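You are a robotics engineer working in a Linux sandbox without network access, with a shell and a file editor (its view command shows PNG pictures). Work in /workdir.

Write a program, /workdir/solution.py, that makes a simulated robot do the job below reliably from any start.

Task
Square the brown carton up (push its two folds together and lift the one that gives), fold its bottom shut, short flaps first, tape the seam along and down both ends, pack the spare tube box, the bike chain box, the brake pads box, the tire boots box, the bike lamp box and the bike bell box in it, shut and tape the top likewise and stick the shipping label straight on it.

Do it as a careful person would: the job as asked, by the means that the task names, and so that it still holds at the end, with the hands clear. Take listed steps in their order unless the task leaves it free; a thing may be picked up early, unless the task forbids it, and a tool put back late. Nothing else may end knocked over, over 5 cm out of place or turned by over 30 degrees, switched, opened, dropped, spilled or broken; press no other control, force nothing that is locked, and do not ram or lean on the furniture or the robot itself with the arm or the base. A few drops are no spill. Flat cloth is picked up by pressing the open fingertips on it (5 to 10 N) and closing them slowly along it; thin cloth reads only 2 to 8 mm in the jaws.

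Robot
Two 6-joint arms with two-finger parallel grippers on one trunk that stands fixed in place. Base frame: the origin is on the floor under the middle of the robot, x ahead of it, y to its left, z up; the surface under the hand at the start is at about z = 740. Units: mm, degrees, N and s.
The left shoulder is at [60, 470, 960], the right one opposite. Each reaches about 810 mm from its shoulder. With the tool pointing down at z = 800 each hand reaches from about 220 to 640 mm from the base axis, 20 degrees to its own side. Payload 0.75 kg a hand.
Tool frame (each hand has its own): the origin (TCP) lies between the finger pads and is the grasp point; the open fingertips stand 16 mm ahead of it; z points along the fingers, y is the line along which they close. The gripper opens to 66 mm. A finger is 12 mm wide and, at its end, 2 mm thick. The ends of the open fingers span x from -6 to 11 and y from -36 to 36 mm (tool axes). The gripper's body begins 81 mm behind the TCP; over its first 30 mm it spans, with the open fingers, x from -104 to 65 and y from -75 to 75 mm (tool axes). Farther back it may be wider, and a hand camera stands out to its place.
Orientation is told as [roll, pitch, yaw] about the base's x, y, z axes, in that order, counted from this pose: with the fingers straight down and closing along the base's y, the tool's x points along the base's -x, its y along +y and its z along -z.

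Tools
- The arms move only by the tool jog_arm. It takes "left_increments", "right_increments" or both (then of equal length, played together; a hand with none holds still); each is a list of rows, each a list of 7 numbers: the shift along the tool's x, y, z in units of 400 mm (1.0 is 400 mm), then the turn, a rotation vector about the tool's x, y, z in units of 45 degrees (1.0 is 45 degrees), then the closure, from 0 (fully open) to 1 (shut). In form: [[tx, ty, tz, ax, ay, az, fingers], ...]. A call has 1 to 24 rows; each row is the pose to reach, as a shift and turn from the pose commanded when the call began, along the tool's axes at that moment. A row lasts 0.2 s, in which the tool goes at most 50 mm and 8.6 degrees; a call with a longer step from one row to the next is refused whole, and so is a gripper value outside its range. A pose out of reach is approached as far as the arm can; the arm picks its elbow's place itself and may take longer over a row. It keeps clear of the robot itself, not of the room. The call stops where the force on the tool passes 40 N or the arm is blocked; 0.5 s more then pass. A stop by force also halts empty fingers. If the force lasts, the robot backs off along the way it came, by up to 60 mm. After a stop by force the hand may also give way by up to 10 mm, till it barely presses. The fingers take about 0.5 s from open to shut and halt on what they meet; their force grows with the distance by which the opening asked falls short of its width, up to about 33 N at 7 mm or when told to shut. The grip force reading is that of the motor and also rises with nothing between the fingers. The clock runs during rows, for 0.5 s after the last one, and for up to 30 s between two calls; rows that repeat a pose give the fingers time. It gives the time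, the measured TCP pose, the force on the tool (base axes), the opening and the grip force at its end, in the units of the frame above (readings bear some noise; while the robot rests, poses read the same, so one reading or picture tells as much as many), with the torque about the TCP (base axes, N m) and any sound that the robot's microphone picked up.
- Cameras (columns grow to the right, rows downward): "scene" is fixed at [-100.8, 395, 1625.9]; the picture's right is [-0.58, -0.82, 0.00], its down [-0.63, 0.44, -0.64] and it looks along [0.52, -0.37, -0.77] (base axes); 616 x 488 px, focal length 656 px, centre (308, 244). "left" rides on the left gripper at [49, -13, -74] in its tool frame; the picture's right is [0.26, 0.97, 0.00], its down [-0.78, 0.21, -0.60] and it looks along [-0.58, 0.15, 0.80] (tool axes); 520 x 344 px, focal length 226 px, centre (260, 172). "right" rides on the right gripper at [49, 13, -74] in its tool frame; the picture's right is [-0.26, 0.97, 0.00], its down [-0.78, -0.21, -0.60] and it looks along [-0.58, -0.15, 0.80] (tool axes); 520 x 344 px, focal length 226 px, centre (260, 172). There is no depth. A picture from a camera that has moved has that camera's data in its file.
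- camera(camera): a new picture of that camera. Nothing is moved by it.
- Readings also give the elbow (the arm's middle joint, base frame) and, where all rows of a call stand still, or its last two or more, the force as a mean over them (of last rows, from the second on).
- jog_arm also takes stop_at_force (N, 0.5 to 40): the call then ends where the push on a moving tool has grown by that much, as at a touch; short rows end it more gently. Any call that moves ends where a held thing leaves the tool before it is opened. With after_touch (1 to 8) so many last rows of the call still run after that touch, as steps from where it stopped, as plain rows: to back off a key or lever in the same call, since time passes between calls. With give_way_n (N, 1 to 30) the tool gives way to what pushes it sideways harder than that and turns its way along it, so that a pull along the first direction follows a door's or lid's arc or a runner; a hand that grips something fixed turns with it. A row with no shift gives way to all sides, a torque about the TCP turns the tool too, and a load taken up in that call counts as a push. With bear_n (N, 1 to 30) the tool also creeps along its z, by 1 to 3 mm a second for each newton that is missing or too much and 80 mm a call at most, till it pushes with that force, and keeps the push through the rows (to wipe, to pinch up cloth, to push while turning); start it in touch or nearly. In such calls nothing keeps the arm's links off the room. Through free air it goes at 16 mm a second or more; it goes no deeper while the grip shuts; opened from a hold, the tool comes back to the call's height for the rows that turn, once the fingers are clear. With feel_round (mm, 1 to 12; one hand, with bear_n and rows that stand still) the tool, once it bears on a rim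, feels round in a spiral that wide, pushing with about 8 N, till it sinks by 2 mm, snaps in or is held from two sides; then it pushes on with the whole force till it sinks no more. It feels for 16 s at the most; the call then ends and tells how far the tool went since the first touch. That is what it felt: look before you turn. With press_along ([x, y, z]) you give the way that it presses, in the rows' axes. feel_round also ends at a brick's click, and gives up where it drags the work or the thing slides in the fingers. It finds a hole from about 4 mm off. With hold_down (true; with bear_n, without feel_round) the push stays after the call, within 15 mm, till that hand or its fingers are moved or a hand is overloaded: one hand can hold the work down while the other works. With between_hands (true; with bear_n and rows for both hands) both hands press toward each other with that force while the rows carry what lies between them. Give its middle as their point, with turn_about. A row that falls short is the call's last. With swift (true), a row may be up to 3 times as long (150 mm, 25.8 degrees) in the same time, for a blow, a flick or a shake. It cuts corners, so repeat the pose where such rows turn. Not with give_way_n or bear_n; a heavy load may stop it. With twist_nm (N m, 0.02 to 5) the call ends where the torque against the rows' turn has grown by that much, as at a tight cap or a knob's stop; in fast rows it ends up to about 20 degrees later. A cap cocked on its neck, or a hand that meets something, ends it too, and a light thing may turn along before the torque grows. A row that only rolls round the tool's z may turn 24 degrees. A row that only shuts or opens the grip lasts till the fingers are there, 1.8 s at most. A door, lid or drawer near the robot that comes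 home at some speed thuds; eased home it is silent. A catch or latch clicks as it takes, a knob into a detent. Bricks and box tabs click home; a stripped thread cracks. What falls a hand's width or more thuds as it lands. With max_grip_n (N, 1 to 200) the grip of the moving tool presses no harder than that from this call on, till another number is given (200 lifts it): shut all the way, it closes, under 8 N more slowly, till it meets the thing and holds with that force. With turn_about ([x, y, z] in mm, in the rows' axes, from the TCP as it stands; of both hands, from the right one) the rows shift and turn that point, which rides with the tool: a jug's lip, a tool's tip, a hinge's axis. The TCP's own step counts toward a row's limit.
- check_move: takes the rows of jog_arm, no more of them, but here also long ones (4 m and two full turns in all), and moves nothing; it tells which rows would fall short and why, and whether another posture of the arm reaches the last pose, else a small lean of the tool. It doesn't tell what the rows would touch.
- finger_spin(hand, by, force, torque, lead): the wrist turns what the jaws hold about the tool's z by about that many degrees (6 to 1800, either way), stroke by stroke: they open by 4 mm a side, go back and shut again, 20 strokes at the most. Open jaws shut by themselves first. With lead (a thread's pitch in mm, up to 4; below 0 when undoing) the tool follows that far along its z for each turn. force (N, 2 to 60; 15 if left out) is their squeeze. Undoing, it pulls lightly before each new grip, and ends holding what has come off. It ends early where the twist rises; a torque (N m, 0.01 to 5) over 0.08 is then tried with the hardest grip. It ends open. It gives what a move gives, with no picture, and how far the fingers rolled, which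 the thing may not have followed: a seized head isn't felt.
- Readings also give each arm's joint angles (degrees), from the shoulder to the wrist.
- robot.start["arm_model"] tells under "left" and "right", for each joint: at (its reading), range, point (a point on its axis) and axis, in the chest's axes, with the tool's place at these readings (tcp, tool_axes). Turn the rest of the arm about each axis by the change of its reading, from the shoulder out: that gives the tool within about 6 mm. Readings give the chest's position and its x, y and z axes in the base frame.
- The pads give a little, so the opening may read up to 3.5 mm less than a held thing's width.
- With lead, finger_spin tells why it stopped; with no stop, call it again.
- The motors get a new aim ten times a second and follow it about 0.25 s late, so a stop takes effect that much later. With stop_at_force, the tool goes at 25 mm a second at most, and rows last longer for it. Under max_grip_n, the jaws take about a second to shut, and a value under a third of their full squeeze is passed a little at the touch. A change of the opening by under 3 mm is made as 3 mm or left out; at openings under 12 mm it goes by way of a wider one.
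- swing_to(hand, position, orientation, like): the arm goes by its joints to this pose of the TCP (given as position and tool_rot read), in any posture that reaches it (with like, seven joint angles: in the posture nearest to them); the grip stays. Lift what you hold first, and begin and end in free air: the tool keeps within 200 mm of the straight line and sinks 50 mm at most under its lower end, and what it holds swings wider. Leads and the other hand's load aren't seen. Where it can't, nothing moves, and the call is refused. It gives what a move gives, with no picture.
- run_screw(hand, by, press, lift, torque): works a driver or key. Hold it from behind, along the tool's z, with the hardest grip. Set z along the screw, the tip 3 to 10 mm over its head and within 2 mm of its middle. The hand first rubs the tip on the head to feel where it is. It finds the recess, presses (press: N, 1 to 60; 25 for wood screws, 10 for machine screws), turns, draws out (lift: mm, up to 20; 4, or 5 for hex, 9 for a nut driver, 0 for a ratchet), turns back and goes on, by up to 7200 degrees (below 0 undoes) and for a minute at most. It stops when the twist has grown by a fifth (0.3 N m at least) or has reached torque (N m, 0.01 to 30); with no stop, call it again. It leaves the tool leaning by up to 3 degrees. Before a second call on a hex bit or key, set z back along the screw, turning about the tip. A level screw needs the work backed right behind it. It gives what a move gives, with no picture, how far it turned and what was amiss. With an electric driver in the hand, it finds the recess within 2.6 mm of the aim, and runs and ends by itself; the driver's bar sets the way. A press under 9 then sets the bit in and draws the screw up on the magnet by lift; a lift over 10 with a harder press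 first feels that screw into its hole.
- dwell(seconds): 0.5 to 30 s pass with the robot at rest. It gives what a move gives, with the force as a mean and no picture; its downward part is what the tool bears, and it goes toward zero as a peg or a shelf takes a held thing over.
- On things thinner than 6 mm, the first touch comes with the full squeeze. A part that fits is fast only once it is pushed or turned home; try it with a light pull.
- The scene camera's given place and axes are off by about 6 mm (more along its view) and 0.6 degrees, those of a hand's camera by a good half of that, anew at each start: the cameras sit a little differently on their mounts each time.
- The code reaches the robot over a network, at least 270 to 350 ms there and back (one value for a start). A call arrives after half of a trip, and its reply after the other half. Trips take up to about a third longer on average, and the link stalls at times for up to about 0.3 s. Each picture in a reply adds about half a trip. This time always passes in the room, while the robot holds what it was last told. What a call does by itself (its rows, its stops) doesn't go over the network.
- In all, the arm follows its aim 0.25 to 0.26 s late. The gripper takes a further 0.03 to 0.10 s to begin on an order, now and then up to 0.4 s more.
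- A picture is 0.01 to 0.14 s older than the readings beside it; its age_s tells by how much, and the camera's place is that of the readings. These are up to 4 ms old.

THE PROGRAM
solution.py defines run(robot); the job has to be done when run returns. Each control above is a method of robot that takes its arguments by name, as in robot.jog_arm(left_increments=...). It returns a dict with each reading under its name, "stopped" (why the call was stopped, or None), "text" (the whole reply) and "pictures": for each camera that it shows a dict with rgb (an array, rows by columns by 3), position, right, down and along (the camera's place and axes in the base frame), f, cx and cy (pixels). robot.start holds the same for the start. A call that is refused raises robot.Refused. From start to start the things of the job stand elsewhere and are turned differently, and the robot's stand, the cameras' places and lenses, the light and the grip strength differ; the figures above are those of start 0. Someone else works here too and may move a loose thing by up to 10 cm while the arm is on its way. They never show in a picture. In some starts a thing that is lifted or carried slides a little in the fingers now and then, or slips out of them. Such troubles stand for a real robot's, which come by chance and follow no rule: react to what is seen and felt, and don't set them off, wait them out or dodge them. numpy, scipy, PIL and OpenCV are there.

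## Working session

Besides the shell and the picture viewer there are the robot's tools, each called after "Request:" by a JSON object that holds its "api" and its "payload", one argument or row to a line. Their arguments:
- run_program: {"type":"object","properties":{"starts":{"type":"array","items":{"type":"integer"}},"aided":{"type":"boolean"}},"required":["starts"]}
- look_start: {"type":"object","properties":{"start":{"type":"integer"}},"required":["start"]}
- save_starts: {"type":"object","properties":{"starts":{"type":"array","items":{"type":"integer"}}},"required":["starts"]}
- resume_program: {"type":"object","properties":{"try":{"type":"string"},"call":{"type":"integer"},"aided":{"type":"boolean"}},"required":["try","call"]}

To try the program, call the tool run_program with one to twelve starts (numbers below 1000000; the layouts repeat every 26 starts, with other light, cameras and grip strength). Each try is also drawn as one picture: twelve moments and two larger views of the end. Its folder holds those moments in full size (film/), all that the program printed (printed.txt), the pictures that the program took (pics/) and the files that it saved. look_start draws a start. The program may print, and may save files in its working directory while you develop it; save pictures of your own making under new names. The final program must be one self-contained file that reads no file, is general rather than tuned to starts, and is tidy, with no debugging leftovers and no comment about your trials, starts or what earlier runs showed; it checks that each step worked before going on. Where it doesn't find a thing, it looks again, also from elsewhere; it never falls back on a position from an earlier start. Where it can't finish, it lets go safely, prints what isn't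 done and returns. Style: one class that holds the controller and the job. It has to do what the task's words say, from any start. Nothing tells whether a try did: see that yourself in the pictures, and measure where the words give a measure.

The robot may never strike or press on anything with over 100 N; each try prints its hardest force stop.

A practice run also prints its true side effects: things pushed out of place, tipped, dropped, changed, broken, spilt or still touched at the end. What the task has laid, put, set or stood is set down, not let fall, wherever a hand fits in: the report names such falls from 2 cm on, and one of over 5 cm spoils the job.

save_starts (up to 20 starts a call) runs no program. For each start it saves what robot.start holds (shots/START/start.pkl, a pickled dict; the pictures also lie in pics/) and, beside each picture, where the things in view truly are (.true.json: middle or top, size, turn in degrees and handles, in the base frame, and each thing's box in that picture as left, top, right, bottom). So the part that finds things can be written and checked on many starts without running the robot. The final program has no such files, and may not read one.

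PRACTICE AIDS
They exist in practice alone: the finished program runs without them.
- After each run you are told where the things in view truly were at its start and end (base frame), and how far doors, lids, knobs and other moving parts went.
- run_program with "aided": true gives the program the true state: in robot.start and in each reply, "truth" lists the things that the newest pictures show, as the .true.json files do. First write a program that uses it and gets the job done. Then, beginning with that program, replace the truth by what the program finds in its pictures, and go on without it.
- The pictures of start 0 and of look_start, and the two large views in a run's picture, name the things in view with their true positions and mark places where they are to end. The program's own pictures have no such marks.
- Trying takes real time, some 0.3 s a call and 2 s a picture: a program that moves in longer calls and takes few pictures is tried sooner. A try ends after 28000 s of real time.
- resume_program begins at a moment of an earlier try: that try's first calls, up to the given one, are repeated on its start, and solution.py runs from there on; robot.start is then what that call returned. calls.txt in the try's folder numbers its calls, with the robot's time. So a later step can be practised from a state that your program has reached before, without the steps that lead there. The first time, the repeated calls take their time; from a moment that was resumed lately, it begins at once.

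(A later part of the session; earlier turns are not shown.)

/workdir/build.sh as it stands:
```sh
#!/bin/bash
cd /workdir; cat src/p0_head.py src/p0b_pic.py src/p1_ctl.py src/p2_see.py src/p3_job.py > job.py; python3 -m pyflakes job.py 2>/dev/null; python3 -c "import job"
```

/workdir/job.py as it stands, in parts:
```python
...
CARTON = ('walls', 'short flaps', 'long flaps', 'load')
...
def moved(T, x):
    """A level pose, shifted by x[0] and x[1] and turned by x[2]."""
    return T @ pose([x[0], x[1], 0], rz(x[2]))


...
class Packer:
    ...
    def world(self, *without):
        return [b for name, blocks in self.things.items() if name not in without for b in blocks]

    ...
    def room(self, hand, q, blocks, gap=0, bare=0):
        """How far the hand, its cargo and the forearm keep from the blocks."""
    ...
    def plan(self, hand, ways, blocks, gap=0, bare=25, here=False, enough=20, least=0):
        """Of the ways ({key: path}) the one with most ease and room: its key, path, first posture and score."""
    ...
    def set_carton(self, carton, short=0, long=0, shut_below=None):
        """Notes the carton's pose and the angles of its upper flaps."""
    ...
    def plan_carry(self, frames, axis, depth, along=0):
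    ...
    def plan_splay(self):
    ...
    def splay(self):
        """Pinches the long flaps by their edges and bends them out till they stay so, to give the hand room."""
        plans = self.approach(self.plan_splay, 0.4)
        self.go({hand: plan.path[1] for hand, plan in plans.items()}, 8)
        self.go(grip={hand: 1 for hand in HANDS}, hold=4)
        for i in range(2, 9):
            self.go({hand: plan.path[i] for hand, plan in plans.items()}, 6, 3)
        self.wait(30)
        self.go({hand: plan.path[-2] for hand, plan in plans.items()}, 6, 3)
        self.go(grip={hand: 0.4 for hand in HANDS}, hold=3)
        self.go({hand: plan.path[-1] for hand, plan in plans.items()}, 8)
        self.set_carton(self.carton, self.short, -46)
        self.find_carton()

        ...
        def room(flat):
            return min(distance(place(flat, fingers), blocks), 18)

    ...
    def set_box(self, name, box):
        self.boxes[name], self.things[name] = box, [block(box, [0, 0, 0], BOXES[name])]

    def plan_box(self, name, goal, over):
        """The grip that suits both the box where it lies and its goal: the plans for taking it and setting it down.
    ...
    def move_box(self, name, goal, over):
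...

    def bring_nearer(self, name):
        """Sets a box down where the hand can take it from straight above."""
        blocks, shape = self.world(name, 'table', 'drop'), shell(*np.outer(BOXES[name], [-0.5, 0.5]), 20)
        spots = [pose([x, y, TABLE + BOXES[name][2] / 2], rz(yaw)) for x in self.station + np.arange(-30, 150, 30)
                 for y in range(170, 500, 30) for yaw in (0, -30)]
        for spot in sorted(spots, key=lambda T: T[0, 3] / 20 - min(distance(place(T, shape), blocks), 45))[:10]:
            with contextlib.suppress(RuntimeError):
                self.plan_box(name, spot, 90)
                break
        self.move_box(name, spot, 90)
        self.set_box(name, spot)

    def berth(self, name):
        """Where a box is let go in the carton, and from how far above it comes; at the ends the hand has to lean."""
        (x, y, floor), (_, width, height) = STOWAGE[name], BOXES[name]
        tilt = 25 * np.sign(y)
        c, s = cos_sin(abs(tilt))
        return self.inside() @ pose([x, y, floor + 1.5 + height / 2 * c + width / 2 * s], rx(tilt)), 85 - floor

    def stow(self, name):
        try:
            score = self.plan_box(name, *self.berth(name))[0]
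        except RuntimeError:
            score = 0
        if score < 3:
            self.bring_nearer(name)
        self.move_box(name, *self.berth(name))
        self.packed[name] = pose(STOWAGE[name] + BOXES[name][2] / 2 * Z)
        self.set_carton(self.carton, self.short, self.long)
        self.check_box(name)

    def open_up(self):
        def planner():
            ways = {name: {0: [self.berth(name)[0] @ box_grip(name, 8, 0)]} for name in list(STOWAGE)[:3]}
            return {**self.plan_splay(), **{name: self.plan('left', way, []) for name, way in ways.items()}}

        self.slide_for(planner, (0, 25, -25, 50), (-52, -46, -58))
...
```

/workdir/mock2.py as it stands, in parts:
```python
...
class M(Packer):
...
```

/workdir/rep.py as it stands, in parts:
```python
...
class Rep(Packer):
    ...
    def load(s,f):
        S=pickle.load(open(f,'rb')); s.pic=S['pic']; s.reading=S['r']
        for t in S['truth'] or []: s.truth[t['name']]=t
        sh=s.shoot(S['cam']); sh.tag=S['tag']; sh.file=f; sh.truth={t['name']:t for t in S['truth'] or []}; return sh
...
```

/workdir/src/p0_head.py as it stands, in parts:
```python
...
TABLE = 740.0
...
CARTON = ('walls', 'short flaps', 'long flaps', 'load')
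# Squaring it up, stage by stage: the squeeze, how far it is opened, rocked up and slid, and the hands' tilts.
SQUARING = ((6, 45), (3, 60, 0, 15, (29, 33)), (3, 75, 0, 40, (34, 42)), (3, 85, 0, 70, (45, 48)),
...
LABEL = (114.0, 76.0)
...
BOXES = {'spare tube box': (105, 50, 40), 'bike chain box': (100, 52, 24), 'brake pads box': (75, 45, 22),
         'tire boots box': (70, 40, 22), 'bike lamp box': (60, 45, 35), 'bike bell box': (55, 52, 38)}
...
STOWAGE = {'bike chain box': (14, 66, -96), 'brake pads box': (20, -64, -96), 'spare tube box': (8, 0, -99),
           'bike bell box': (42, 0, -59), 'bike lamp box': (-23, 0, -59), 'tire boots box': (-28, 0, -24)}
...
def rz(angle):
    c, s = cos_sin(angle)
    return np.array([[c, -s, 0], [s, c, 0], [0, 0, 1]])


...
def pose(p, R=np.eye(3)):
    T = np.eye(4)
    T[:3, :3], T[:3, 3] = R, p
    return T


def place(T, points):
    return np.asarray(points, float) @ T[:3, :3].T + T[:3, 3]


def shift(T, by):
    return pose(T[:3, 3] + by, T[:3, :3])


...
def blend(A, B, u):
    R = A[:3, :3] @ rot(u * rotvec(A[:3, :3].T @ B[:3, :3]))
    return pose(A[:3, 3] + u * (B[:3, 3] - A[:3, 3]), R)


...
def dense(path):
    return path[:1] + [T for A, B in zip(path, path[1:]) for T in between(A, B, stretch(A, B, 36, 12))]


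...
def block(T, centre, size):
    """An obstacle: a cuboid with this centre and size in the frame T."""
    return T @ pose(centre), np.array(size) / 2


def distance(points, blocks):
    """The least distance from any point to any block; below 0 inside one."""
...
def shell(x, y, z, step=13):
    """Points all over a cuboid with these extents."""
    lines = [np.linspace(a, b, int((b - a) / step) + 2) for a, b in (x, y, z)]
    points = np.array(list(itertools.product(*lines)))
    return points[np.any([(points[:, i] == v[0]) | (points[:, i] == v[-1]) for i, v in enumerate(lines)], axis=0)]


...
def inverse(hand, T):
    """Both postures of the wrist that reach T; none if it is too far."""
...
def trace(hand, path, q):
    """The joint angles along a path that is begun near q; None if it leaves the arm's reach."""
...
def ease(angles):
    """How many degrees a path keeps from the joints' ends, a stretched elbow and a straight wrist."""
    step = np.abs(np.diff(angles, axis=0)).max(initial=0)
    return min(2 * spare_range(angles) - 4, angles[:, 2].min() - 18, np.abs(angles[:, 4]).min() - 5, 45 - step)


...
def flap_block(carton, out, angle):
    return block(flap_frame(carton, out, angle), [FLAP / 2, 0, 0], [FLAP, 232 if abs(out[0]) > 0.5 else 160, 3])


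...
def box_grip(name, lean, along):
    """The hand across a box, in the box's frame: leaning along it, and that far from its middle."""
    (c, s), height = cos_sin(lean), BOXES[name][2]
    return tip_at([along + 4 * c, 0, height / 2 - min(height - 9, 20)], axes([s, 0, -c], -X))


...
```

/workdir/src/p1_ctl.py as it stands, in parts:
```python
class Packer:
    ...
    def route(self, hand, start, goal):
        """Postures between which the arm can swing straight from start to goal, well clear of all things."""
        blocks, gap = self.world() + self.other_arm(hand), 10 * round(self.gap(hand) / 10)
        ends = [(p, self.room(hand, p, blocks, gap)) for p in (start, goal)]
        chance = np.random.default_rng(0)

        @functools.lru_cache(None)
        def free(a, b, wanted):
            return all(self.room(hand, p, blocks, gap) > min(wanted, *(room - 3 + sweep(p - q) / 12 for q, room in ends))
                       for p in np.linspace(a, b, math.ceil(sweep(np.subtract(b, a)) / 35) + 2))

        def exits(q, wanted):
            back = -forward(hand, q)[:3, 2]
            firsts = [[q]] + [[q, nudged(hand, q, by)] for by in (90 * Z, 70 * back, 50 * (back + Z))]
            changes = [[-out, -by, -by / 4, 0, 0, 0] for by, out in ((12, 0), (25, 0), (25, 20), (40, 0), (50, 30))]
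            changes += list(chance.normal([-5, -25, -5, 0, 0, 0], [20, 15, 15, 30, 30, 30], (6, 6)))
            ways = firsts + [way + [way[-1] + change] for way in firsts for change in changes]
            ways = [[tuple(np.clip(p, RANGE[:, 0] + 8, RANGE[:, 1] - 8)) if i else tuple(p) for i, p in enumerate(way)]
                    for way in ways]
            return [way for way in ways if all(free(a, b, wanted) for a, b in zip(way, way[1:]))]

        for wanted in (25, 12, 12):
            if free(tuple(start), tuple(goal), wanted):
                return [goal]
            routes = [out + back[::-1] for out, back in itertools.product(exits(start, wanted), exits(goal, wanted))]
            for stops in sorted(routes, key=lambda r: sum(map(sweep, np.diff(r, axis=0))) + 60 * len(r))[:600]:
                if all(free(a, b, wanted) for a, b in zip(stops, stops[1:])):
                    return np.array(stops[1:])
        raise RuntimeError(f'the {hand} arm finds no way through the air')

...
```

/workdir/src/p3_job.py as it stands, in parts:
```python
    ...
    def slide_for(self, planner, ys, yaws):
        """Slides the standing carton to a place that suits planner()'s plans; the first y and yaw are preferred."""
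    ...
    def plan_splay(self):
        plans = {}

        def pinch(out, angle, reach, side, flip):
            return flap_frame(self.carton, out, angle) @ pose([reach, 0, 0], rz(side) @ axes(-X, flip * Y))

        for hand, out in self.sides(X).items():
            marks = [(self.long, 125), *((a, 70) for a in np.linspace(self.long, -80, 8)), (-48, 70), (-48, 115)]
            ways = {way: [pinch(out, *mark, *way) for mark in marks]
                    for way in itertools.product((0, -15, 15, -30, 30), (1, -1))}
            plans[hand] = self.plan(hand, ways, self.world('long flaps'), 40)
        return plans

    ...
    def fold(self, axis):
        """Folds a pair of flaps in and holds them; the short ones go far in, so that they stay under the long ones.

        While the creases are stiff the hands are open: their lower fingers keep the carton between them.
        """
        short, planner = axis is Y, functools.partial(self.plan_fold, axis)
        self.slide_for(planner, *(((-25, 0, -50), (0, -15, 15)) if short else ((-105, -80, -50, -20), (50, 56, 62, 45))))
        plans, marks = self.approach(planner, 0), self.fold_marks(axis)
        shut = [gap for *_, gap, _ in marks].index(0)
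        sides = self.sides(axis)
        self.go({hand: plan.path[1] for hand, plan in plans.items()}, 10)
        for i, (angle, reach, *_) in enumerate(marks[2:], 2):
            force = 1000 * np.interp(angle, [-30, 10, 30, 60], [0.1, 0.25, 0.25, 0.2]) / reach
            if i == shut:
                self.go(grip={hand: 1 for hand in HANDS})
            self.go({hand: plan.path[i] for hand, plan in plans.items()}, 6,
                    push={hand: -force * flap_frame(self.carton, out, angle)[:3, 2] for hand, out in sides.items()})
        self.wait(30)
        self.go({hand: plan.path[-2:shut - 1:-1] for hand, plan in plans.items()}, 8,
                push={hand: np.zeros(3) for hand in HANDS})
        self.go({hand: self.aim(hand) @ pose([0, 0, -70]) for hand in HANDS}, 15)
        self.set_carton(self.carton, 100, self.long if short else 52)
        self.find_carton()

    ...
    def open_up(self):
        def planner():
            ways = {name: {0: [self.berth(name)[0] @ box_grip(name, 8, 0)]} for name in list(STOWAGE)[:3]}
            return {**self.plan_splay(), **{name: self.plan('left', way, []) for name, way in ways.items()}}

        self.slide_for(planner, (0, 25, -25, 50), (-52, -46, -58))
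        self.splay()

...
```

```bash
cd /workdir && python3 - <<'E'
import pickle
from job import *
L=pickle.load(open('lay/7.pkl','rb')); L['label']=lab=pose([740.5,-475.5,815],rz(3)); L['things']['feeder']=[block(lab, [26, 0, -38], [120, 118, 75])]; L['things']['label']=[block(lab, [0, 0, 0], [*LABEL, 2])]
L['things']['back']=[(shift(T,[max(0,860-(T[0,3]-h[0]))*(T[1,3]<-450),0,0]),h) for T,h in L['things']['back']]; pickle.dump(L,open('lay/7.pkl','wb'))
p='src/p3_job.py'; s=open(p).read()
s=s.replace('''            ways = {name: {0: [self.berth(name)[0] @ box_grip(name, 8, 0)]} for name in list(STOWAGE)[:3]}
            return {**self.plan_splay(), **{name: self.plan('left', way, []) for name, way in ways.items()}}
''','''            plans = self.plan_splay()
            splayed = [flap_block(self.carton, out, SPLAYED * abs(out[0])) for out in (X, -X, Y, -Y)] + self.things['walls']
            for name, box in self.boxes.items():
                ways = {end: [moved(box, [0, 0, end]) @ box_grip(name, 8, 0)] for end in (0, 180)}
                plans[name, 'put'] = self.plan('left', {0: [self.berth(name)[0] @ box_grip(name, 8, 0)]}, [])
                if distance(box[None, :3, 3], splayed) < 150 and inverse('left', ways[0][0]):
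                    plans[name, 'take'] = self.plan('left', ways, splayed, 66)
            return plans
''').replace("self.set_carton(self.carton, self.short, -46)","self.set_carton(self.carton, self.short, SPLAYED)")
a=s.index('    def bring_nearer(self'); b=s.index('    def berth(self')
s=s[:a]+'''    def ease_of_box(self, name, start, goal, over):
        """The score of moving a box from start to goal."""
        was, self.boxes[name] = self.boxes[name], start
        try:
            return self.plan_box(name, goal, over)[0]
        except RuntimeError:
            return -20
        finally:
            self.boxes[name] = was

    def bring_nearer(self, name):
        """Sets a box down where a grip that suits its place in the carton can take it."""
        blocks, shape = self.world(name, 'table', 'drop'), shell(*np.outer(BOXES[name], [-0.5, 0.5]), 20)
        spots = [pose([x, y, TABLE + BOXES[name][2] / 2], rz(yaw)) for x in self.station + np.arange(-30, 150, 30)
                 for y in range(170, 500, 30) for yaw in (0, -30)]
        for spot in sorted(spots, key=lambda T: abs(T[0, 3] - 450) / 20 - min(distance(place(T, shape), blocks), 45))[:25]:
            if self.ease_of_box(name, spot, *self.berth(name)) > 4 and self.ease_of_box(name, self.boxes[name], spot, 90) > -15:
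                self.move_box(name, spot, 90)
                self.set_box(name, spot)
                return

'''+s[b:]
s=s.replace('''        try:
            score = self.plan_box(name, *self.berth(name))[0]
        except RuntimeError:
            score = 0
        if score < 3:
''','''        if self.ease_of_box(name, self.boxes[name], *self.berth(name)) < 2:
''')
open(p,'w').write(s)
p='src/p0_head.py'; s=open(p).read()
s=s.replace("# Squaring it up, stage","SPLAYED = -46\n# Squaring it up, stage"); open(p,'w').write(s)
E
./build.sh; (python3 mock2.py 7 3 21 9 > v/m1.txt 2>&1 & python3 mock2.py 12 8 5 20 > v/m2.txt 2>&1; wait); cat v/m1.txt v/m2.txt | sed 's/|room.*|open//'
```

```text
7 111s 785 calls  ca 6/16 @448,50,-52=0 sp 17/10 |chain NEAR 3/0 19/15 |pads 19/19 |tube NEAR 14/12 20/8 |bell 11/20 |lamp 20/20 |boots 20/20 |short2 ca 6/18 @468,-25,0=19 fo 19/19 |long2 ca 19/14 ca 19/8 ca 19/2 @460,-77,58=10 fo 10/19 |tape2 ca 15/19 @451,-105,45=11 |label @451,-105,45=9 (-20, 1)
3 73s 682 calls  ca 19/18 @395,25,-45=5 sp 8/19 |chain NEAR 13/19 11/15 |pads 16/9 |tube 20/8 |bell 19/15 |lamp 19/20 |boots 18/20 |short2 @395,25,-45=9 fo 9/10 |long2 @395,25,-45=10 fo 19/10 |tape2 ca 10/18 @406,-120,44=16 |label @406,-120,44=14 (0, 1)
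21 74s 460 calls  ca 19/18 ca 19/19 @376,0,-58=15 sp 16/19 |chain 19/15 |pads 9/9 |tube 20/8 |bell 19/20 |lamp 19/20 |boots 15/19 |short2 ca 1/17 FAIL the left arm finds no way through the air in ['watch', 'park', 'travel', 'route']
9 68s 469 calls  ca 19/19 ca 19/19 @376,0,-57=15 sp 16/19 |chain 19/15 |pads 18/19 |tube 19/8 |bell 19/20 |lamp 19/20 |boots 6/7 |short2 ca 1/18 FAIL the left arm finds no way through the air in ['watch', 'park', 'travel', 'route']
12 72s 670 calls  ca 19/18 @390,0,-46=5 sp 6/19 |chain 13/17 |pads 14/19 |tube NEAR 15/4 17/8 |bell 19/20 |lamp 20/20 |boots 20/20 |short2 @390,0,-46=9 fo 9/10 |long2 @390,0,-46=11 fo 19/14 |tape2 ca 9/18 @401,-120,44=16 |label @401,-120,44=15 (0, -1)
8 81s 710 calls  ca 19/12 @400,25,-52=14 sp 14/19 |chain 19/15 |pads 6/9 |tube 19/8 |bell 19/20 |lamp 19/20 |boots 20/20 |short2 ca 18/8 @400,-25,0=19 fo 19/19 |long2 ca 11/19 @388,-80,50=14 fo 14/19 |tape2 @388,-80,50=12 |label @388,-80,50=19 (-40, -1)
5 80s 474 calls  ca 19/18 ca 19/19 @376,0,-57=13 sp 16/19 |chain 19/15 |pads 11/9 |tube 16/8 |bell 19/20 |lamp 19/20 |boots 14/19 |short2 ca 1/11 FAIL the left arm finds no way through the air in ['watch', 'park', 'travel', 'route']
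20 69s 458 calls  ca 19/19 ca 19/19 @376,0,-57=15 sp 16/19 |chain 19/15 |pads 8/9 |tube 20/8 |bell 19/20 |lamp 19/20 |boots 19/20 |short2 ca 1/19 FAIL the left arm finds no way through the air in ['watch', 'park', 'travel', 'route']
```

```bash
cd /workdir && cat > t18.py <<'E'
from mock2 import *
s=M(21); del s.things['flat']
for n in BOXES: del s.things[n]
s.set_carton(pose([376,0,845],rz(-58)),0,-46,True)
goal=pose([400,-25,845],rz(0))
for part in (1,.7,.45):
  for along in (0,30,-30,55,-55):
    frames=[blend(s.carton,goal,u) for u in np.linspace(0,part,6)]
    try:
        P=s.plan_carry(frames,Y,40,along); p=P['left']; A=trace('left',dense(p.path),p.q)
        print(part,along,{h:(p.key,round(p.score)) for h,p in P.items()},'ease %d'%ease(A),min((round(s.room('left',a,B,0,25)),n,i) for n,B in s.things.items() if n not in CARTON for i,a in enumerate(A)),A[0].astype(int),A[-1].astype(int))
    except RuntimeError as e: print(part,along,e)
E
python3 t18.py
```

```text
1 0 the right arm finds no free way
1 30 the right arm finds no free way
1 -30 the right arm finds no free way
1 55 the right arm finds no free way
1 -55 the left arm finds no free way
0.7 0 the right arm finds no free way
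0.7 30 the right arm finds no free way
0.7 -30 the right arm finds no free way
0.7 55 the right arm finds no free way
0.7 -55 the left arm finds no free way
0.45 0 the right arm finds no free way
0.45 30 the right arm finds no free way
0.45 -30 the right arm finds no free way
0.45 55 the right arm finds no free way
0.45 -55 the left arm finds no free way
```

```bash
cd /workdir && python3 - <<'E'
p='src/p3_job.py'; s=open(p).read()
s=s.replace("itertools.product((0, -15, 15, -30, 30), (1, -1))","itertools.product(range(-45, 46, 15), (1, -1))").replace("(0, 25, -25, 50), (-52, -46, -58))","(0, 25, -25, 50), (-45, -50, -40))")
open(p,'w').write(s)
p='src/p1_ctl.py'; s=open(p).read()
s=s.replace("for wanted in (25, 12, 12):","for wanted in (25, 12, 12, 6, 6):"); open(p,'w').write(s)
E
./build.sh; (python3 mock2.py 7 3 21 9 > v/m1.txt 2>&1 & python3 mock2.py 12 8 5 20 > v/m2.txt 2>&1; wait); cat v/m1.txt v/m2.txt | sed 's/|room.*|open//'
```

```text
7 100s 782 calls  ca 19/18 @444,50,-39=1 sp 15/1 |chain NEAR 3/-1 20/15 |pads 19/19 |tube NEAR 15/12 20/8 |bell 19/20 |lamp 20/20 |boots 20/20 |short2 @444,50,-39=9 fo 9/17 |long2 ca 1/19 ca 6/13 ca 1/1 @458,-68,69=11 fo 19/19 |tape2 ca 15/19 @451,-105,44=11 |label @451,-105,44=9 (-20, 1)
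3 72s 478 calls  ca 19/19 @388,0,-39=10 sp 15/12 |chain NEAR 18/19 11/15 |pads 15/9 |tube 20/8 |bell 19/20 |lamp 19/20 |boots 20/20 |short2 @388,0,-39=10 fo 19/10 |long2 FAIL the left arm finds no way through the air in ['approach', 'both', 'travel', 'route']
21 72s 464 calls  ca 19/8 @376,0,-45=15 sp 15/19 |chain 19/15 |pads 9/9 |tube 20/8 |bell 19/20 |lamp 19/20 |boots 16/16 |short2 @376,0,-45=10 fo 19/10 |long2 FAIL the left arm finds no way through the air in ['approach', 'both', 'travel', 'route']
9 70s 470 calls  ca 19/17 @376,0,-45=15 sp 15/19 |chain 19/15 |pads 18/19 |tube 20/8 |bell 19/20 |lamp 19/20 |boots 19/20 |short2 @376,0,-45=10 fo 19/10 |long2 FAIL the left arm finds no way through the air in ['approach', 'both', 'travel', 'route']
12 70s 472 calls  ca 19/18 @388,0,-40=5 sp 15/12 |chain 13/17 |pads 14/19 |tube NEAR 15/4 17/8 |bell 19/20 |lamp 20/20 |boots 20/20 |short2 @388,0,-40=10 fo 19/10 |long2 FAIL the left arm finds no way through the air in ['approach', 'both', 'travel', 'route']
8 83s 551 calls  ca 19/8 @376,0,-45=15 sp 15/19 |chain 19/15 |pads 6/9 |tube 19/8 |bell 19/20 |lamp 19/20 |boots 20/20 |short2 @376,0,-45=10 fo 19/10 |long2 ca 1/12 ca 1/1 FAIL the right arm finds no way through the air in ['approach', 'both', 'travel', 'route']
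5 74s 478 calls  ca 19/8 @376,0,-45=14 sp 15/19 |chain 19/15 |pads 11/9 |tube 16/8 |bell 19/20 |lamp 19/20 |boots 19/16 |short2 @376,0,-45=9 fo 19/9 |long2 FAIL the left arm finds no way through the air in ['approach', 'both', 'travel', 'route']
20 68s 675 calls  ca 19/13 @376,0,-49=15 sp 15/19 |chain 19/15 |pads 8/9 |tube 20/8 |bell 19/20 |lamp 19/20 |boots 20/20 |short2 @376,0,-49=9 fo 9/12 |long2 @376,0,-49=19 fo 19/19 |tape2 ca 6/18 ca 17/19 @400,-120,45=16 |label @400,-120,45=15 (0, 1)
```

```bash
cd /workdir && python3 - <<'E'
p='src/p3_job.py'; s=open(p).read()
s=s.replace("(0, 25, -25, 50), (-45, -50, -40))","(0, 25, -25, 50), (-50, -45, -55))")
s=s.replace('''        self.slide_for(planner, *(((-25, 0, -50), (0, -15, 15)) if short else ((-105, -80, -50, -20), (50, 56, 62, 45))))
''','''        if self.packed:
            self.slide_for(planner, (0, -25, 25), (-40, -25, 0) if short else (-52, -58, -48))
        else:
            self.slide_for(planner, *(((-25, 0, -50), (0, -15, 15)) if short else ((-105, -80, -50, -20), (50, 56, 62, 45))))
''')
s=s.replace("if distance(box[None, :3, 3], splayed) < 150 and inverse('left', ways[0][0]):","if distance(box[None, :3, 3], splayed) < 150 and box[0, 3] < 540:")
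open(p,'w').write(s)
E
./build.sh; (python3 mock2.py 7 3 21 9 > v/m1.txt 2>&1 & python3 mock2.py 12 8 5 20 > v/m2.txt 2>&1; wait); cat v/m1.txt v/m2.txt | sed 's/|room.*|open//'
```

```text
7 114s 784 calls  ca 16/16 @434,50,-49=1 sp 16/10 |chain NEAR 3/-1 20/15 |pads 20/19 |tube NEAR 14/12 20/8 |bell 13/12 |lamp 20/20 |boots 20/20 |short2 ca 17/19 @458,0,-25=15 fo 19/15 |long2 ca 14/19 ca 11/19 ca 4/19 @467,0,-55=8 fo 19/8 |tape2 ca 13/18 @451,-105,45=11 |label @451,-105,45=9 (-20, 1)
3 78s 684 calls  ca 19/18 @394,0,-45=5 sp 15/19 |chain NEAR 18/19 11/15 |pads 16/9 |tube 20/8 |bell 19/19 |lamp 19/20 |boots 20/20 |short2 @394,0,-45=9 fo 9/10 |long2 @394,0,-45=11 fo 19/11 |tape2 ca 10/9 @406,-120,45=16 |label @406,-120,45=14 (0, 1)
21 78s 690 calls  ca 19/8 @376,0,-45=15 sp 15/19 |chain 19/15 |pads 9/9 |tube 20/8 |bell 19/20 |lamp 19/20 |boots 16/16 |short2 @376,0,-45=10 fo 19/10 |long2 ca 19/19 @400,0,-52=19 fo 19/19 |tape2 ca 14/18 @400,-120,45=15 |label @400,-120,45=15 (0, 1)
9 74s 684 calls  ca 19/13 @376,0,-49=15 sp 15/19 |chain 19/15 |pads 18/19 |tube 20/8 |bell 19/20 |lamp 19/20 |boots 19/16 |short2 @376,0,-49=9 fo 9/13 |long2 @376,0,-49=19 fo 19/19 |tape2 ca 6/18 ca 17/19 @400,-120,45=16 |label @400,-120,45=15 (0, 1)
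12 76s 715 calls  ca 18/17 @396,0,-50=3 sp 15/19 |chain 13/17 |pads 14/19 |tube NEAR 15/4 17/8 |bell 19/20 |lamp 20/20 |boots 20/20 |short2 ca 19/19 @408,0,-25=19 fo 19/19 |long2 ca 16/19 @410,0,-52=18 fo 19/18 |tape2 ca 14/18 @401,-120,44=16 |label @401,-120,44=15 (0, -1)
8 94s 703 calls  ca 19/15 @400,25,-49=15 sp 15/19 |chain 19/15 |pads 6/9 |tube 19/8 |bell 19/20 |lamp 19/20 |boots 20/20 |short2 @400,25,-49=8 fo 8/11 |long2 @400,25,-49=13 fo 19/13 |tape2 ca 17/18 @400,-105,45=12 |label @400,-105,45=17 (-40, -1)
5 82s 704 calls  ca 19/8 @376,0,-45=14 sp 15/19 |chain 19/15 |pads 11/9 |tube 16/8 |bell 19/20 |lamp 19/20 |boots 19/16 |short2 @376,0,-45=9 fo 19/9 |long2 ca 19/19 @400,25,-52=19 fo 19/19 |tape2 ca 15/18 @400,-120,45=15 |label @400,-120,45=16 (0, -1)
20 74s 675 calls  ca 19/13 @376,0,-49=15 sp 15/19 |chain 19/15 |pads 8/9 |tube 20/8 |bell 19/20 |lamp 19/20 |boots 20/20 |short2 @376,0,-49=9 fo 9/12 |long2 @376,0,-49=19 fo 19/19 |tape2 ca 6/18 ca 17/19 @400,-120,45=16 |label @400,-120,45=15 (0, 1)
```

Request:
{"api": "run_program", "payload": {
  "starts": [21,7,8,0,1,2],
  "aided": true
}}

```text
start 21: the program ran to its end; ended at 1408 s after 515 calls; force stops 1, the hardest at 40 N; side effects: bs gun is still touched; picture: runs/073_start21/film.png
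truly, at the start (base frame, mm): brown carton middle [405.0, 35.0, 742.0], turned -90.0 degrees; spare tube box middle [535.0, 345.0, 760.0], turned -4.0 degrees; brown carton inside top [360.0, 35.0, 823.0], turned -90.0 degrees; bike chain box middle [525.0, 240.0, 752.0], turned 3.0 degrees; brake pads box middle [410.0, 350.0, 751.0], turned 5.0 degrees; tire boots box middle [405.0, 245.0, 751.0], turned -6.0 degrees; bike lamp box middle [305.0, 345.0, 757.0], turned -86.0 degrees; bike bell box middle [305.0, 240.0, 759.0], turned -95.0 degrees; shipping label middle [490.0, -500.0, 815.0], turned -90.0 degrees; brown carton back bottom flap middle [314.0, -125.0, 751.0], turned to 0.0 degrees (shut 90.0, open 0.0); brown carton back wall middle [405.0, -125.0, 751.0], turned to 178.0 degrees (shut 90.0, open 0.0); brown carton front bottom flap middle [314.0, 35.0, 742.0], turned to 0.0 degrees (shut 90.0, open 0.0); brown carton left bottom flap middle [318.0, 70.0, 748.0], turned to 0.0 degrees (shut 90.0, open 0.0); brown carton back top flap middle [496.0, -125.0, 751.0], turned to 0.0 degrees (shut 90.0, open 0.0); brown carton left wall middle [405.0, 70.0, 748.0], turned to 2.0 degrees (shut 90.0, open 0.0); brown carton front top flap middle [496.0, 35.0, 742.0], turned to 0.0 degrees (shut 90.0, open 0.0)
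truly, at the end (base frame, mm): brown carton middle [369.0, -135.0, 742.0], turned -40.0 degrees; spare tube box middle [535.0, 345.0, 760.0], turned -4.0 degrees; brown carton inside top [340.0, -169.0, 823.0], turned -40.0 degrees; bike chain box middle [525.0, 240.0, 752.0], turned 3.0 degrees; brake pads box middle [410.0, 350.0, 751.0], turned 5.0 degrees; tire boots box middle [405.0, 245.0, 751.0], turned -6.0 degrees; bike lamp box middle [305.0, 345.0, 757.0], turned -86.0 degrees; bike bell box middle [305.0, 240.0, 759.0], turned -95.0 degrees; shipping label middle [490.0, -500.0, 815.0], turned -90.0 degrees; red tape gun middle [581.0, -257.0, 1119.0], turned 130.0 degrees; brown carton back top flap middle [431.0, -69.0, 905.0], turned to 0.9 degrees (shut 90.0, open 0.0); brown carton back wall middle [372.0, -138.0, 905.0], turned to 91.7 degrees (shut 90.0, open 0.0); brown carton right wall middle [459.0, -213.0, 824.0], turned to 88.3 degrees (shut 90.0, open 0.0); brown carton right top flap middle [510.0, -142.0, 824.0], turned to 9.7 degrees (shut 90.0, open 0.0); brown carton back bottom flap middle [313.0, -208.0, 905.0], turned to 0.2 degrees (shut 90.0, open 0.0); leaflet middle [764.0, -60.0, 873.0], turned -90.0 degrees
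truly, parts that move: brown carton back bottom flap turns from 90 (shut) to 0 (open) degrees: 0 at the start, 0 to 0.2 on the way, 0.2 at the end; brown carton back wall turns from 90 (shut) to 0 (open) degrees: 178 at the start, 45 to 178 on the way, 91.7 at the end; brown carton front bottom flap turns from 90 (shut) to 0 (open) degrees: 0 at the start, 0 to 0.6 on the way, 0.5 at the end; brown carton left bottom flap turns from 90 (shut) to 0 (open) degrees: 0 at the start, 0 to 0 on the way, -0 at the end; brown carton back top flap turns from 90 (shut) to 0 (open) degrees: 0 at the start, 0 to 0.9 on the way, 0.9 at the end; brown carton left wall turns from 90 (shut) to 0 (open) degrees: 2 at the start, 2 to 135 on the way, 88.3 at the end; brown carton front top flap turns from 90 (shut) to 0 (open) degrees: 0 at the start, 0 to 1.2 on the way, 1.2 at the end; brown carton right bottom flap turns from 90 (shut) to 0 (open) degrees: -0 at the start, -0 to -0 on the way, 0 at the end
Traceback (most recent call last):
  File "/workdir/devjob.py", line 104, in run
    d.log('==',name); d.attempt(step,CFG.get('tries',4)); d.done.append(name); d.save(name)
                      ~~~~~~~~~^^^^^^^^^^^^^^^^^^^^^^^^^
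  File "/workdir/job.py", line 1771, in attempt
    return step()
  File "/workdir/job.py", line 1742, in seal
    self.tape()
    ~~~~~~~~~^^
  File "/workdir/job.py", line 1614, in tape
    self.confirm_carton('left')
    ~~~~~~~~~~~~~~~~~~~^^^^^^^^
  File "/workdir/job.py", line 1051, in confirm_carton
    raise RuntimeError('the carton has been moved')
RuntimeError: the carton has been moved

start 7: the program ran to its end; ended at 1673 s after 594 calls; force stops 0; side effects: bs carton front bottom is still touched; bs gun is still touched; bs carton back bottom is still touched; picture: runs/073_start7/film.png
truly, at the start (base frame, mm): brown carton middle [476.0, 81.0, 742.0], turned -81.0 degrees; spare tube box middle [702.0, 389.0, 760.0], turned 3.0 degrees; brown carton inside top [432.0, 74.0, 823.0], turned -81.0 degrees; bike chain box middle [704.0, 273.0, 752.0], turned 30.0 degrees; brake pads box middle [566.0, 392.0, 751.0], turned 22.0 degrees; tire boots box middle [584.0, 293.0, 751.0], turned -14.0 degrees; bike lamp box middle [431.0, 423.0, 757.0], turned -66.0 degrees; bike bell box middle [446.0, 257.0, 759.0], turned -80.0 degrees; shipping label middle [732.0, -474.0, 815.0], turned -87.0 degrees; brown carton back bottom flap middle [410.0, -91.0, 751.0], turned to 0.0 degrees (shut 90.0, open 0.0); brown carton front bottom flap middle [386.0, 67.0, 742.0], turned to 0.0 degrees (shut 90.0, open 0.0); brown carton left bottom flap middle [384.0, 103.0, 748.0], turned to 0.0 degrees (shut 90.0, open 0.0); brown carton back wall middle [500.0, -77.0, 751.0], turned to 178.0 degrees (shut 90.0, open 0.0); brown carton left wall middle [471.0, 116.0, 748.0], turned to 2.0 degrees (shut 90.0, open 0.0); brown carton left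 top flap middle [557.0, 129.0, 748.0], turned to 0.0 degrees (shut 90.0, open 0.0); brown carton back top flap middle [590.0, -64.0, 751.0], turned to 0.0 degrees (shut 90.0, open 0.0)
truly, at the end (base frame, mm): brown carton middle [365.0, -179.0, 871.0], turned -44.0 degrees; spare tube box middle [702.0, 389.0, 760.0], turned 3.0 degrees; brown carton inside top [417.0, -120.0, 920.0], turned -44.0 degrees; bike chain box middle [704.0, 273.0, 752.0], turned 30.0 degrees; brake pads box middle [566.0, 392.0, 751.0], turned 22.0 degrees; tire boots box middle [584.0, 293.0, 751.0], turned -14.0 degrees; bike lamp box middle [431.0, 423.0, 757.0], turned -66.0 degrees; bike bell box middle [446.0, 257.0, 759.0], turned -80.0 degrees; shipping label middle [732.0, -474.0, 815.0], turned -87.0 degrees; brown carton left bottom flap middle [363.0, -66.0, 908.0], turned to 100.5 degrees (shut 90.0, open 0.0); red tape gun middle [609.0, -278.0, 979.0], turned 133.0 degrees; brown carton left wall middle [338.0, -39.0, 866.0], turned to 90.0 degrees (shut 90.0, open 0.0); brown carton front bottom flap middle [388.0, -149.0, 923.0], turned to 90.9 degrees (shut 90.0, open 0.0); brown carton back bottom flap middle [466.0, -63.0, 971.0], turned to 5.9 degrees (shut 90.0, open 0.0); brown carton back wall middle [478.0, -61.0, 880.0], turned to 90.0 degrees (shut 90.0, open 0.0); brown carton left top flap middle [347.0, -41.0, 779.0], turned to 0.5 degrees (shut 90.0, open 0.0)
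truly, parts that move: brown carton back bottom flap turns from 90 (shut) to 0 (open) degrees: 0 at the start, 0 to 19.8 on the way, 5.9 at the end; brown carton front bottom flap turns from 90 (shut) to 0 (open) degrees: 0 at the start, 0 to 91 on the way, 90.9 at the end; brown carton left bottom flap turns from 90 (shut) to 0 (open) degrees: 0 at the start, 0 to 164.1 on the way, 100.5 at the end; brown carton back wall turns from 90 (shut) to 0 (open) degrees: 178 at the start, 45 to 178 on the way, 90 at the end; brown carton left wall turns from 90 (shut) to 0 (open) degrees: 2 at the start, 2 to 135 on the way, 90 at the end; brown carton left top flap turns from 90 (shut) to 0 (open) degrees: 0 at the start, 0 to 0.5 on the way, 0.5 at the end; brown carton back top flap turns from 90 (shut) to 0 (open) degrees: 0 at the start, -0.3 to 1.6 on the way, 0.6 at the end; brown carton front top flap turns from 90 (shut) to 0 (open) degrees: 0 at the start, -1.1 to 1.3 on the way, 0.3 at the end
Traceback (most recent call last):
  File "/workdir/devjob.py", line 104, in run
    d.log('==',name); d.attempt(step,CFG.get('tries',4)); d.done.append(name); d.save(name)
                      ~~~~~~~~~^^^^^^^^^^^^^^^^^^^^^^^^^
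  File "/workdir/job.py", line 1771, in attempt
    return step()
  File "/workdir/job.py", line 1742, in seal
    self.tape()
    ~~~~~~~~~^^
  File "/workdir/job.py", line 1626, in tape
    raise RuntimeError('the tape does not stick')
RuntimeError: the tape does not stick

start 8: the program ran to its end; ended at 1322 s after 470 calls; force stops 0; side effects: bs gun is still touched; picture: runs/073_start8/film.png
truly, at the start (base frame, mm): brown carton middle [392.0, 97.0, 742.0], turned -65.0 degrees; spare tube box middle [538.0, 418.0, 760.0], turned 4.0 degrees; brown carton inside top [352.0, 78.0, 823.0], turned -65.0 degrees; bike chain box middle [565.0, 260.0, 752.0], turned 13.0 degrees; brake pads box middle [389.0, 413.0, 751.0], turned 4.0 degrees; tire boots box middle [453.0, 308.0, 751.0], turned -2.0 degrees; bike lamp box middle [294.0, 437.0, 757.0], turned -124.0 degrees; bike bell box middle [319.0, 303.0, 759.0], turned -91.0 degrees; shipping label middle [377.0, -475.0, 815.0], turned -85.0 degrees; brown carton back bottom flap middle [377.0, -86.0, 751.0], turned to 0.0 degrees (shut 90.0, open 0.0); brown carton back wall middle [460.0, -48.0, 751.0], turned to 178.0 degrees (shut 90.0, open 0.0); brown carton front bottom flap middle [309.0, 58.0, 742.0], turned to 0.0 degrees (shut 90.0, open 0.0); brown carton left bottom flap middle [298.0, 92.0, 748.0], turned to 0.0 degrees (shut 90.0, open 0.0); brown carton left wall middle [377.0, 129.0, 748.0], turned to 2.0 degrees (shut 90.0, open 0.0); brown carton back top flap middle [543.0, -9.0, 751.0], turned to 0.0 degrees (shut 90.0, open 0.0); brown carton front top flap middle [475.0, 136.0, 742.0], turned to 0.0 degrees (shut 90.0, open 0.0)
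truly, at the end (base frame, mm): brown carton middle [351.0, -166.0, 871.0], turned -40.0 degrees; spare tube box middle [538.0, 418.0, 760.0], turned 4.0 degrees; brown carton inside top [403.0, -103.0, 916.0], turned -40.0 degrees; bike chain box middle [565.0, 260.0, 752.0], turned 13.0 degrees; brake pads box middle [389.0, 413.0, 751.0], turned 4.0 degrees; tire boots box middle [453.0, 308.0, 751.0], turned -2.0 degrees; bike lamp box middle [294.0, 437.0, 757.0], turned -124.0 degrees; bike bell box middle [319.0, 303.0, 759.0], turned -91.0 degrees; shipping label middle [377.0, -475.0, 815.0], turned -85.0 degrees; brown carton back bottom flap middle [431.0, -73.0, 922.0], turned to 90.8 degrees (shut 90.0, open 0.0); red tape gun middle [277.0, 7.0, 1127.0], turned -32.0 degrees; brown carton left bottom flap middle [346.0, -54.0, 913.0], turned to 97.9 degrees (shut 90.0, open 0.0); brown carton back wall middle [458.0, -42.0, 871.0], turned to 90.7 degrees (shut 90.0, open 0.0); brown carton front bottom flap middle [377.0, -135.0, 922.0], turned to 90.6 degrees (shut 90.0, open 0.0); brown carton left wall middle [315.0, -28.0, 871.0], turned to 89.3 degrees (shut 90.0, open 0.0); brown carton back top flap middle [457.0, -43.0, 780.0], turned to 1.3 degrees (shut 90.0, open 0.0)
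truly, parts that move: brown carton back bottom flap turns from 90 (shut) to 0 (open) degrees: 0 at the start, -1.4 to 90.9 on the way, 90.8 at the end; brown carton back wall turns from 90 (shut) to 0 (open) degrees: 178 at the start, 45 to 178 on the way, 90.7 at the end; brown carton front bottom flap turns from 90 (shut) to 0 (open) degrees: 0 at the start, 0 to 90.7 on the way, 90.6 at the end; brown carton left bottom flap turns from 90 (shut) to 0 (open) degrees: 0 at the start, 0 to 158.2 on the way, 97.9 at the end; brown carton left wall turns from 90 (shut) to 0 (open) degrees: 2 at the start, 2 to 135 on the way, 89.3 at the end; brown carton back top flap turns from 90 (shut) to 0 (open) degrees: 0 at the start, 0 to 2.7 on the way, 1.3 at the end; brown carton front top flap turns from 90 (shut) to 0 (open) degrees: 0 at the start, 0 to 2.1 on the way, 1.1 at the end; brown carton left top flap turns from 90 (shut) to 0 (open) degrees: 0 at the start, 0 to 0 on the way, -0 at the end
Traceback (most recent call last):
  File "/workdir/devjob.py", line 104, in run
    d.log('==',name); d.attempt(step,CFG.get('tries',4)); d.done.append(name); d.save(name)
                      ~~~~~~~~~^^^^^^^^^^^^^^^^^^^^^^^^^
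  File "/workdir/job.py", line 1771, in attempt
    return step()
  File "/workdir/job.py", line 1742, in seal
    self.tape()
    ~~~~~~~~~^^
  File "/workdir/job.py", line 1662, in tape
    raise RuntimeError('too little tape has run off the roll')
RuntimeError: too little tape has run off the roll

start 0: the program ran to its end; ended at 1141 s after 402 calls; force stops 0; side effects: bs carton back bottom is still touched; bs carton front bottom is still touched; bs gun is still touched; picture: runs/073_start0/film.png
truly, at the start (base frame, mm): brown carton middle [420.0, -2.0, 742.0], turned -95.0 degrees; spare tube box middle [580.0, 362.0, 760.0], turned 8.0 degrees; brown carton inside top [375.0, 2.0, 823.0], turned -95.0 degrees; bike chain box middle [567.0, 252.0, 752.0], turned 6.0 degrees; brake pads box middle [394.0, 343.0, 751.0], turned -19.0 degrees; tire boots box middle [421.0, 217.0, 751.0], turned -2.0 degrees; bike lamp box middle [387.0, 424.0, 757.0], turned -95.0 degrees; bike bell box middle [303.0, 253.0, 759.0], turned -113.0 degrees; shipping label middle [506.0, -535.0, 815.0], turned -88.0 degrees; brown carton back bottom flap middle [314.0, -152.0, 751.0], turned to 0.0 degrees (shut 90.0, open 0.0); brown carton front bottom flap middle [329.0, 7.0, 742.0], turned to 0.0 degrees (shut 90.0, open 0.0); brown carton left bottom flap middle [336.0, 41.0, 748.0], turned to 0.0 degrees (shut 90.0, open 0.0); brown carton back wall middle [405.0, -161.0, 751.0], turned to 178.0 degrees (shut 90.0, open 0.0); brown carton left wall middle [423.0, 33.0, 748.0], turned to 2.0 degrees (shut 90.0, open 0.0); brown carton back top flap middle [496.0, -169.0, 751.0], turned to 0.0 degrees (shut 90.0, open 0.0); brown carton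 front top flap middle [511.0, -10.0, 742.0], turned to 0.0 degrees (shut 90.0, open 0.0)
truly, at the end (base frame, mm): brown carton middle [345.0, -172.0, 872.0], turned -44.0 degrees; spare tube box middle [580.0, 362.0, 760.0], turned 8.0 degrees; bike chain box middle [567.0, 252.0, 752.0], turned 6.0 degrees; brake pads box middle [394.0, 343.0, 751.0], turned -19.0 degrees; tire boots box middle [421.0, 217.0, 751.0], turned -2.0 degrees; bike lamp box middle [387.0, 424.0, 757.0], turned -95.0 degrees; bike bell box middle [303.0, 253.0, 759.0], turned -113.0 degrees; shipping label middle [506.0, -535.0, 815.0], turned -88.0 degrees; brown carton left bottom flap middle [348.0, -63.0, 911.0], turned to 99.6 degrees (shut 90.0, open 0.0); red tape gun middle [605.0, -303.0, 976.0], turned 122.0 degrees; brown carton left wall middle [320.0, -34.0, 871.0], turned to 87.6 degrees (shut 90.0, open 0.0); brown carton front bottom flap middle [373.0, -143.0, 922.0], turned to 90.5 degrees (shut 90.0, open 0.0); brown carton back bottom flap middle [435.0, -88.0, 922.0], turned to 90.5 degrees (shut 90.0, open 0.0); brown carton back wall middle [463.0, -58.0, 872.0], turned to 92.4 degrees (shut 90.0, open 0.0); brown carton left top flap middle [320.0, -34.0, 784.0], turned to -0.0 degrees (shut 90.0, open 0.0); brown carton front top flap middle [346.0, -172.0, 780.0], turned to 0.3 degrees (shut 90.0, open 0.0)
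truly, parts that move: brown carton back bottom flap turns from 90 (shut) to 0 (open) degrees: 0 at the start, -2.8 to 90.8 on the way, 90.5 at the end; brown carton front bottom flap turns from 90 (shut) to 0 (open) degrees: 0 at the start, 0 to 90.8 on the way, 90.5 at the end; brown carton left bottom flap turns from 90 (shut) to 0 (open) degrees: 0 at the start, 0 to 163.4 on the way, 99.6 at the end; brown carton back wall turns from 90 (shut) to 0 (open) degrees: 178 at the start, 45 to 178 on the way, 92.4 at the end; brown carton left wall turns from 90 (shut) to 0 (open) degrees: 2 at the start, 2 to 135 on the way, 87.6 at the end; brown carton back top flap turns from 90 (shut) to 0 (open) degrees: 0 at the start, 0 to 2.1 on the way, 1.8 at the end; brown carton front top flap turns from 90 (shut) to 0 (open) degrees: 0 at the start, 0 to 6.1 on the way, 0.3 at the end; brown carton right bottom flap turns from 90 (shut) to 0 (open) degrees: -0 at the start, -0 to 162.3 on the way, 98.9 at the end
Traceback (most recent call last):
  File "/workdir/devjob.py", line 104, in run
    d.log('==',name); d.attempt(step,CFG.get('tries',4)); d.done.append(name); d.save(name)
                      ~~~~~~~~~^^^^^^^^^^^^^^^^^^^^^^^^^
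  File "/workdir/job.py", line 1771, in attempt
    return step()
  File "/workdir/job.py", line 1742, in seal
    self.tape()
    ~~~~~~~~~^^
  File "/workdir/job.py", line 1620, in tape
    self.look_at_gun()
    ~~~~~~~~~~~~~~~~^^
  File "/workdir/job.py", line 1009, in look_at_gun
    raise RuntimeError('the tape gun does not sit well in the fingers')
RuntimeError: the tape gun does not sit well in the fingers

start 1: the program ran to its end; ended at 3012 s after 1077 calls; force stops 0; side effects: none; picture: runs/073_start1/film.png
truly, at the start (base frame, mm): brown carton middle [387.0, 29.0, 742.0], turned -106.0 degrees; spare tube box middle [579.0, 356.0, 760.0], turned -11.0 degrees; brown carton inside top [344.0, 41.0, 823.0], turned -106.0 degrees; bike chain box middle [540.0, 231.0, 752.0], turned 12.0 degrees; brake pads box middle [439.0, 336.0, 751.0], turned 14.0 degrees; tire boots box middle [422.0, 253.0, 751.0], turned -18.0 degrees; bike lamp box middle [343.0, 391.0, 757.0], turned -71.0 degrees; shipping label middle [459.0, -549.0, 815.0], turned -89.0 degrees; brown carton back wall middle [344.0, -125.0, 751.0], turned to 178.0 degrees (shut 90.0, open 0.0); brown carton left wall middle [396.0, 63.0, 748.0], turned to 2.0 degrees (shut 90.0, open 0.0); brown carton back bottom flap middle [256.0, -100.0, 751.0], turned to 0.0 degrees (shut 90.0, open 0.0); brown carton front bottom flap middle [299.0, 54.0, 742.0], turned to 0.0 degrees (shut 90.0, open 0.0); brown carton left bottom flap middle [312.0, 87.0, 748.0], turned to 0.0 degrees (shut 90.0, open 0.0); brown carton back top flap middle [432.0, -149.0, 751.0], turned to 0.0 degrees (shut 90.0, open 0.0); brown carton front top flap middle [475.0, 4.0, 742.0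], turned to 0.0 degrees (shut 90.0, open 0.0); brown carton left top flap middle [481.0, 39.0, 748.0], turned to 0.0 degrees (shut 90.0, open 0.0)
truly, at the end (base frame, mm): brown carton middle [344.0, -174.0, 792.0], turned 133.0 degrees; shipping label middle [378.0, -135.0, 845.0], turned 41.0 degrees; brown carton front top flap middle [374.0, -146.0, 843.0], turned to 90.3 degrees (shut 90.0, open 0.0); red tape gun middle [412.0, -357.0, 769.0], turned 25.0 degrees; brown carton left top flap middle [453.0, -173.0, 839.0], turned to 90.0 degrees (shut 90.0, open 0.0); brown carton left wall middle [482.0, -202.0, 792.0], turned to 88.2 degrees (shut 90.0, open 0.0); brown carton back top flap middle [431.0, -86.0, 843.0], turned to 90.2 degrees (shut 90.0, open 0.0); label feeder middle [485.0, -548.0, 777.0], turned -89.0 degrees; brown carton right top flap middle [351.0, -60.0, 839.0], turned to 90.2 degrees (shut 90.0, open 0.0)
truly, parts that move: brown carton back wall turns from 90 (shut) to 0 (open) degrees: 178 at the start, 45 to 178 on the way, 91.8 at the end; brown carton left wall turns from 90 (shut) to 0 (open) degrees: 2 at the start, 2 to 135 on the way, 88.2 at the end; brown carton back bottom flap turns from 90 (shut) to 0 (open) degrees: 0 at the start, -1.4 to 90.6 on the way, 90.3 at the end; brown carton front bottom flap turns from 90 (shut) to 0 (open) degrees: 0 at the start, 0 to 90.8 on the way, 90 at the end; brown carton left bottom flap turns from 90 (shut) to 0 (open) degrees: 0 at the start, 0 to 164.7 on the way, 89.7 at the end; brown carton back top flap turns from 90 (shut) to 0 (open) degrees: 0 at the start, -78.4 to 90.3 on the way, 90.2 at the end; brown carton front top flap turns from 90 (shut) to 0 (open)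 degrees: 0 at the start, -77.4 to 90.3 on the way, 90.3 at the end; brown carton left top flap turns from 90 (shut) to 0 (open) degrees: 0 at the start, 0 to 146 on the way, 90 at the end

start 2: the program ran to its end; ended at 2854 s after 1043 calls; force stops 0; side effects: none; picture: runs/073_start2/film.png
truly, at the start (base frame, mm): brown carton middle [499.0, 24.0, 742.0], turned -86.0 degrees; spare tube box middle [568.0, 375.0, 760.0], turned 6.0 degrees; brown carton inside top [454.0, 21.0, 823.0], turned -86.0 degrees; bike chain box middle [515.0, 221.0, 752.0], turned -5.0 degrees; brake pads box middle [411.0, 313.0, 751.0], turned -2.0 degrees; tire boots box middle [411.0, 242.0, 751.0], turned 4.0 degrees; bike lamp box middle [323.0, 349.0, 757.0], turned -101.0 degrees; bike bell box middle [319.0, 261.0, 759.0], turned -88.0 degrees; shipping label middle [473.0, -516.0, 815.0], turned -128.0 degrees; brown carton front bottom flap middle [408.0, 18.0, 742.0], turned to 0.0 degrees (shut 90.0, open 0.0); brown carton back bottom flap middle [418.0, -142.0, 751.0], turned to 0.0 degrees (shut 90.0, open 0.0); brown carton left bottom flap middle [409.0, 53.0, 748.0], turned to 0.0 degrees (shut 90.0, open 0.0); brown carton back wall middle [510.0, -135.0, 751.0], turned to 178.0 degrees (shut 90.0, open 0.0); brown carton left wall middle [496.0, 59.0, 748.0], turned to 2.0 degrees (shut 90.0, open 0.0); brown carton left top flap middle [584.0, 65.0, 748.0], turned to 0.0 degrees (shut 90.0, open 0.0); brown carton front top flap middle [590.0, 30.0, 742.0], turned to 0.0 degrees (shut 90.0, open 0.0)
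truly, at the end (base frame, mm): brown carton middle [347.0, -169.0, 792.0], turned 132.0 degrees; shipping label middle [376.0, -152.0, 845.0], turned 50.0 degrees; brown carton front top flap middle [377.0, -141.0, 843.0], turned to 90.2 degrees (shut 90.0, open 0.0); brown carton left top flap middle [455.0, -169.0, 839.0], turned to 90.0 degrees (shut 90.0, open 0.0); red tape gun middle [479.0, -330.0, 769.0], turned 20.0 degrees; brown carton left wall middle [484.0, -198.0, 792.0], turned to 87.6 degrees (shut 90.0, open 0.0); label feeder middle [494.0, -532.0, 777.0], turned -128.0 degrees; brown carton back top flap middle [433.0, -81.0, 843.0], turned to 90.1 degrees (shut 90.0, open 0.0); brown carton right top flap middle [355.0, -54.0, 839.0], turned to 90.0 degrees (shut 90.0, open 0.0)
truly, parts that move: brown carton front bottom flap turns from 90 (shut) to 0 (open) degrees: 0 at the start, 0 to 90.5 on the way, 90.1 at the end; brown carton back bottom flap turns from 90 (shut) to 0 (open) degrees: 0 at the start, -4.4 to 90.6 on the way, 90.2 at the end; brown carton left bottom flap turns from 90 (shut) to 0 (open) degrees: 0 at the start, 0 to 158.1 on the way, 89.9 at the end; brown carton back wall turns from 90 (shut) to 0 (open) degrees: 178 at the start, 45 to 178 on the way, 92.4 at the end; brown carton left wall turns from 90 (shut) to 0 (open) degrees: 2 at the start, 2 to 135 on the way, 87.6 at the end; brown carton left top flap turns from 90 (shut) to 0 (open) degrees: 0 at the start, 0 to 146.1 on the way, 90 at the end; brown carton front top flap turns from 90 (shut) to 0 (open) degrees: 0 at the start, -77.8 to 90.3 on the way, 90.2 at the end; brown carton back top flap turns from 90 (shut) to 0 (open) degrees: 0 at the start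, -78.9 to 90.3 on the way, 90.1 at the end
```

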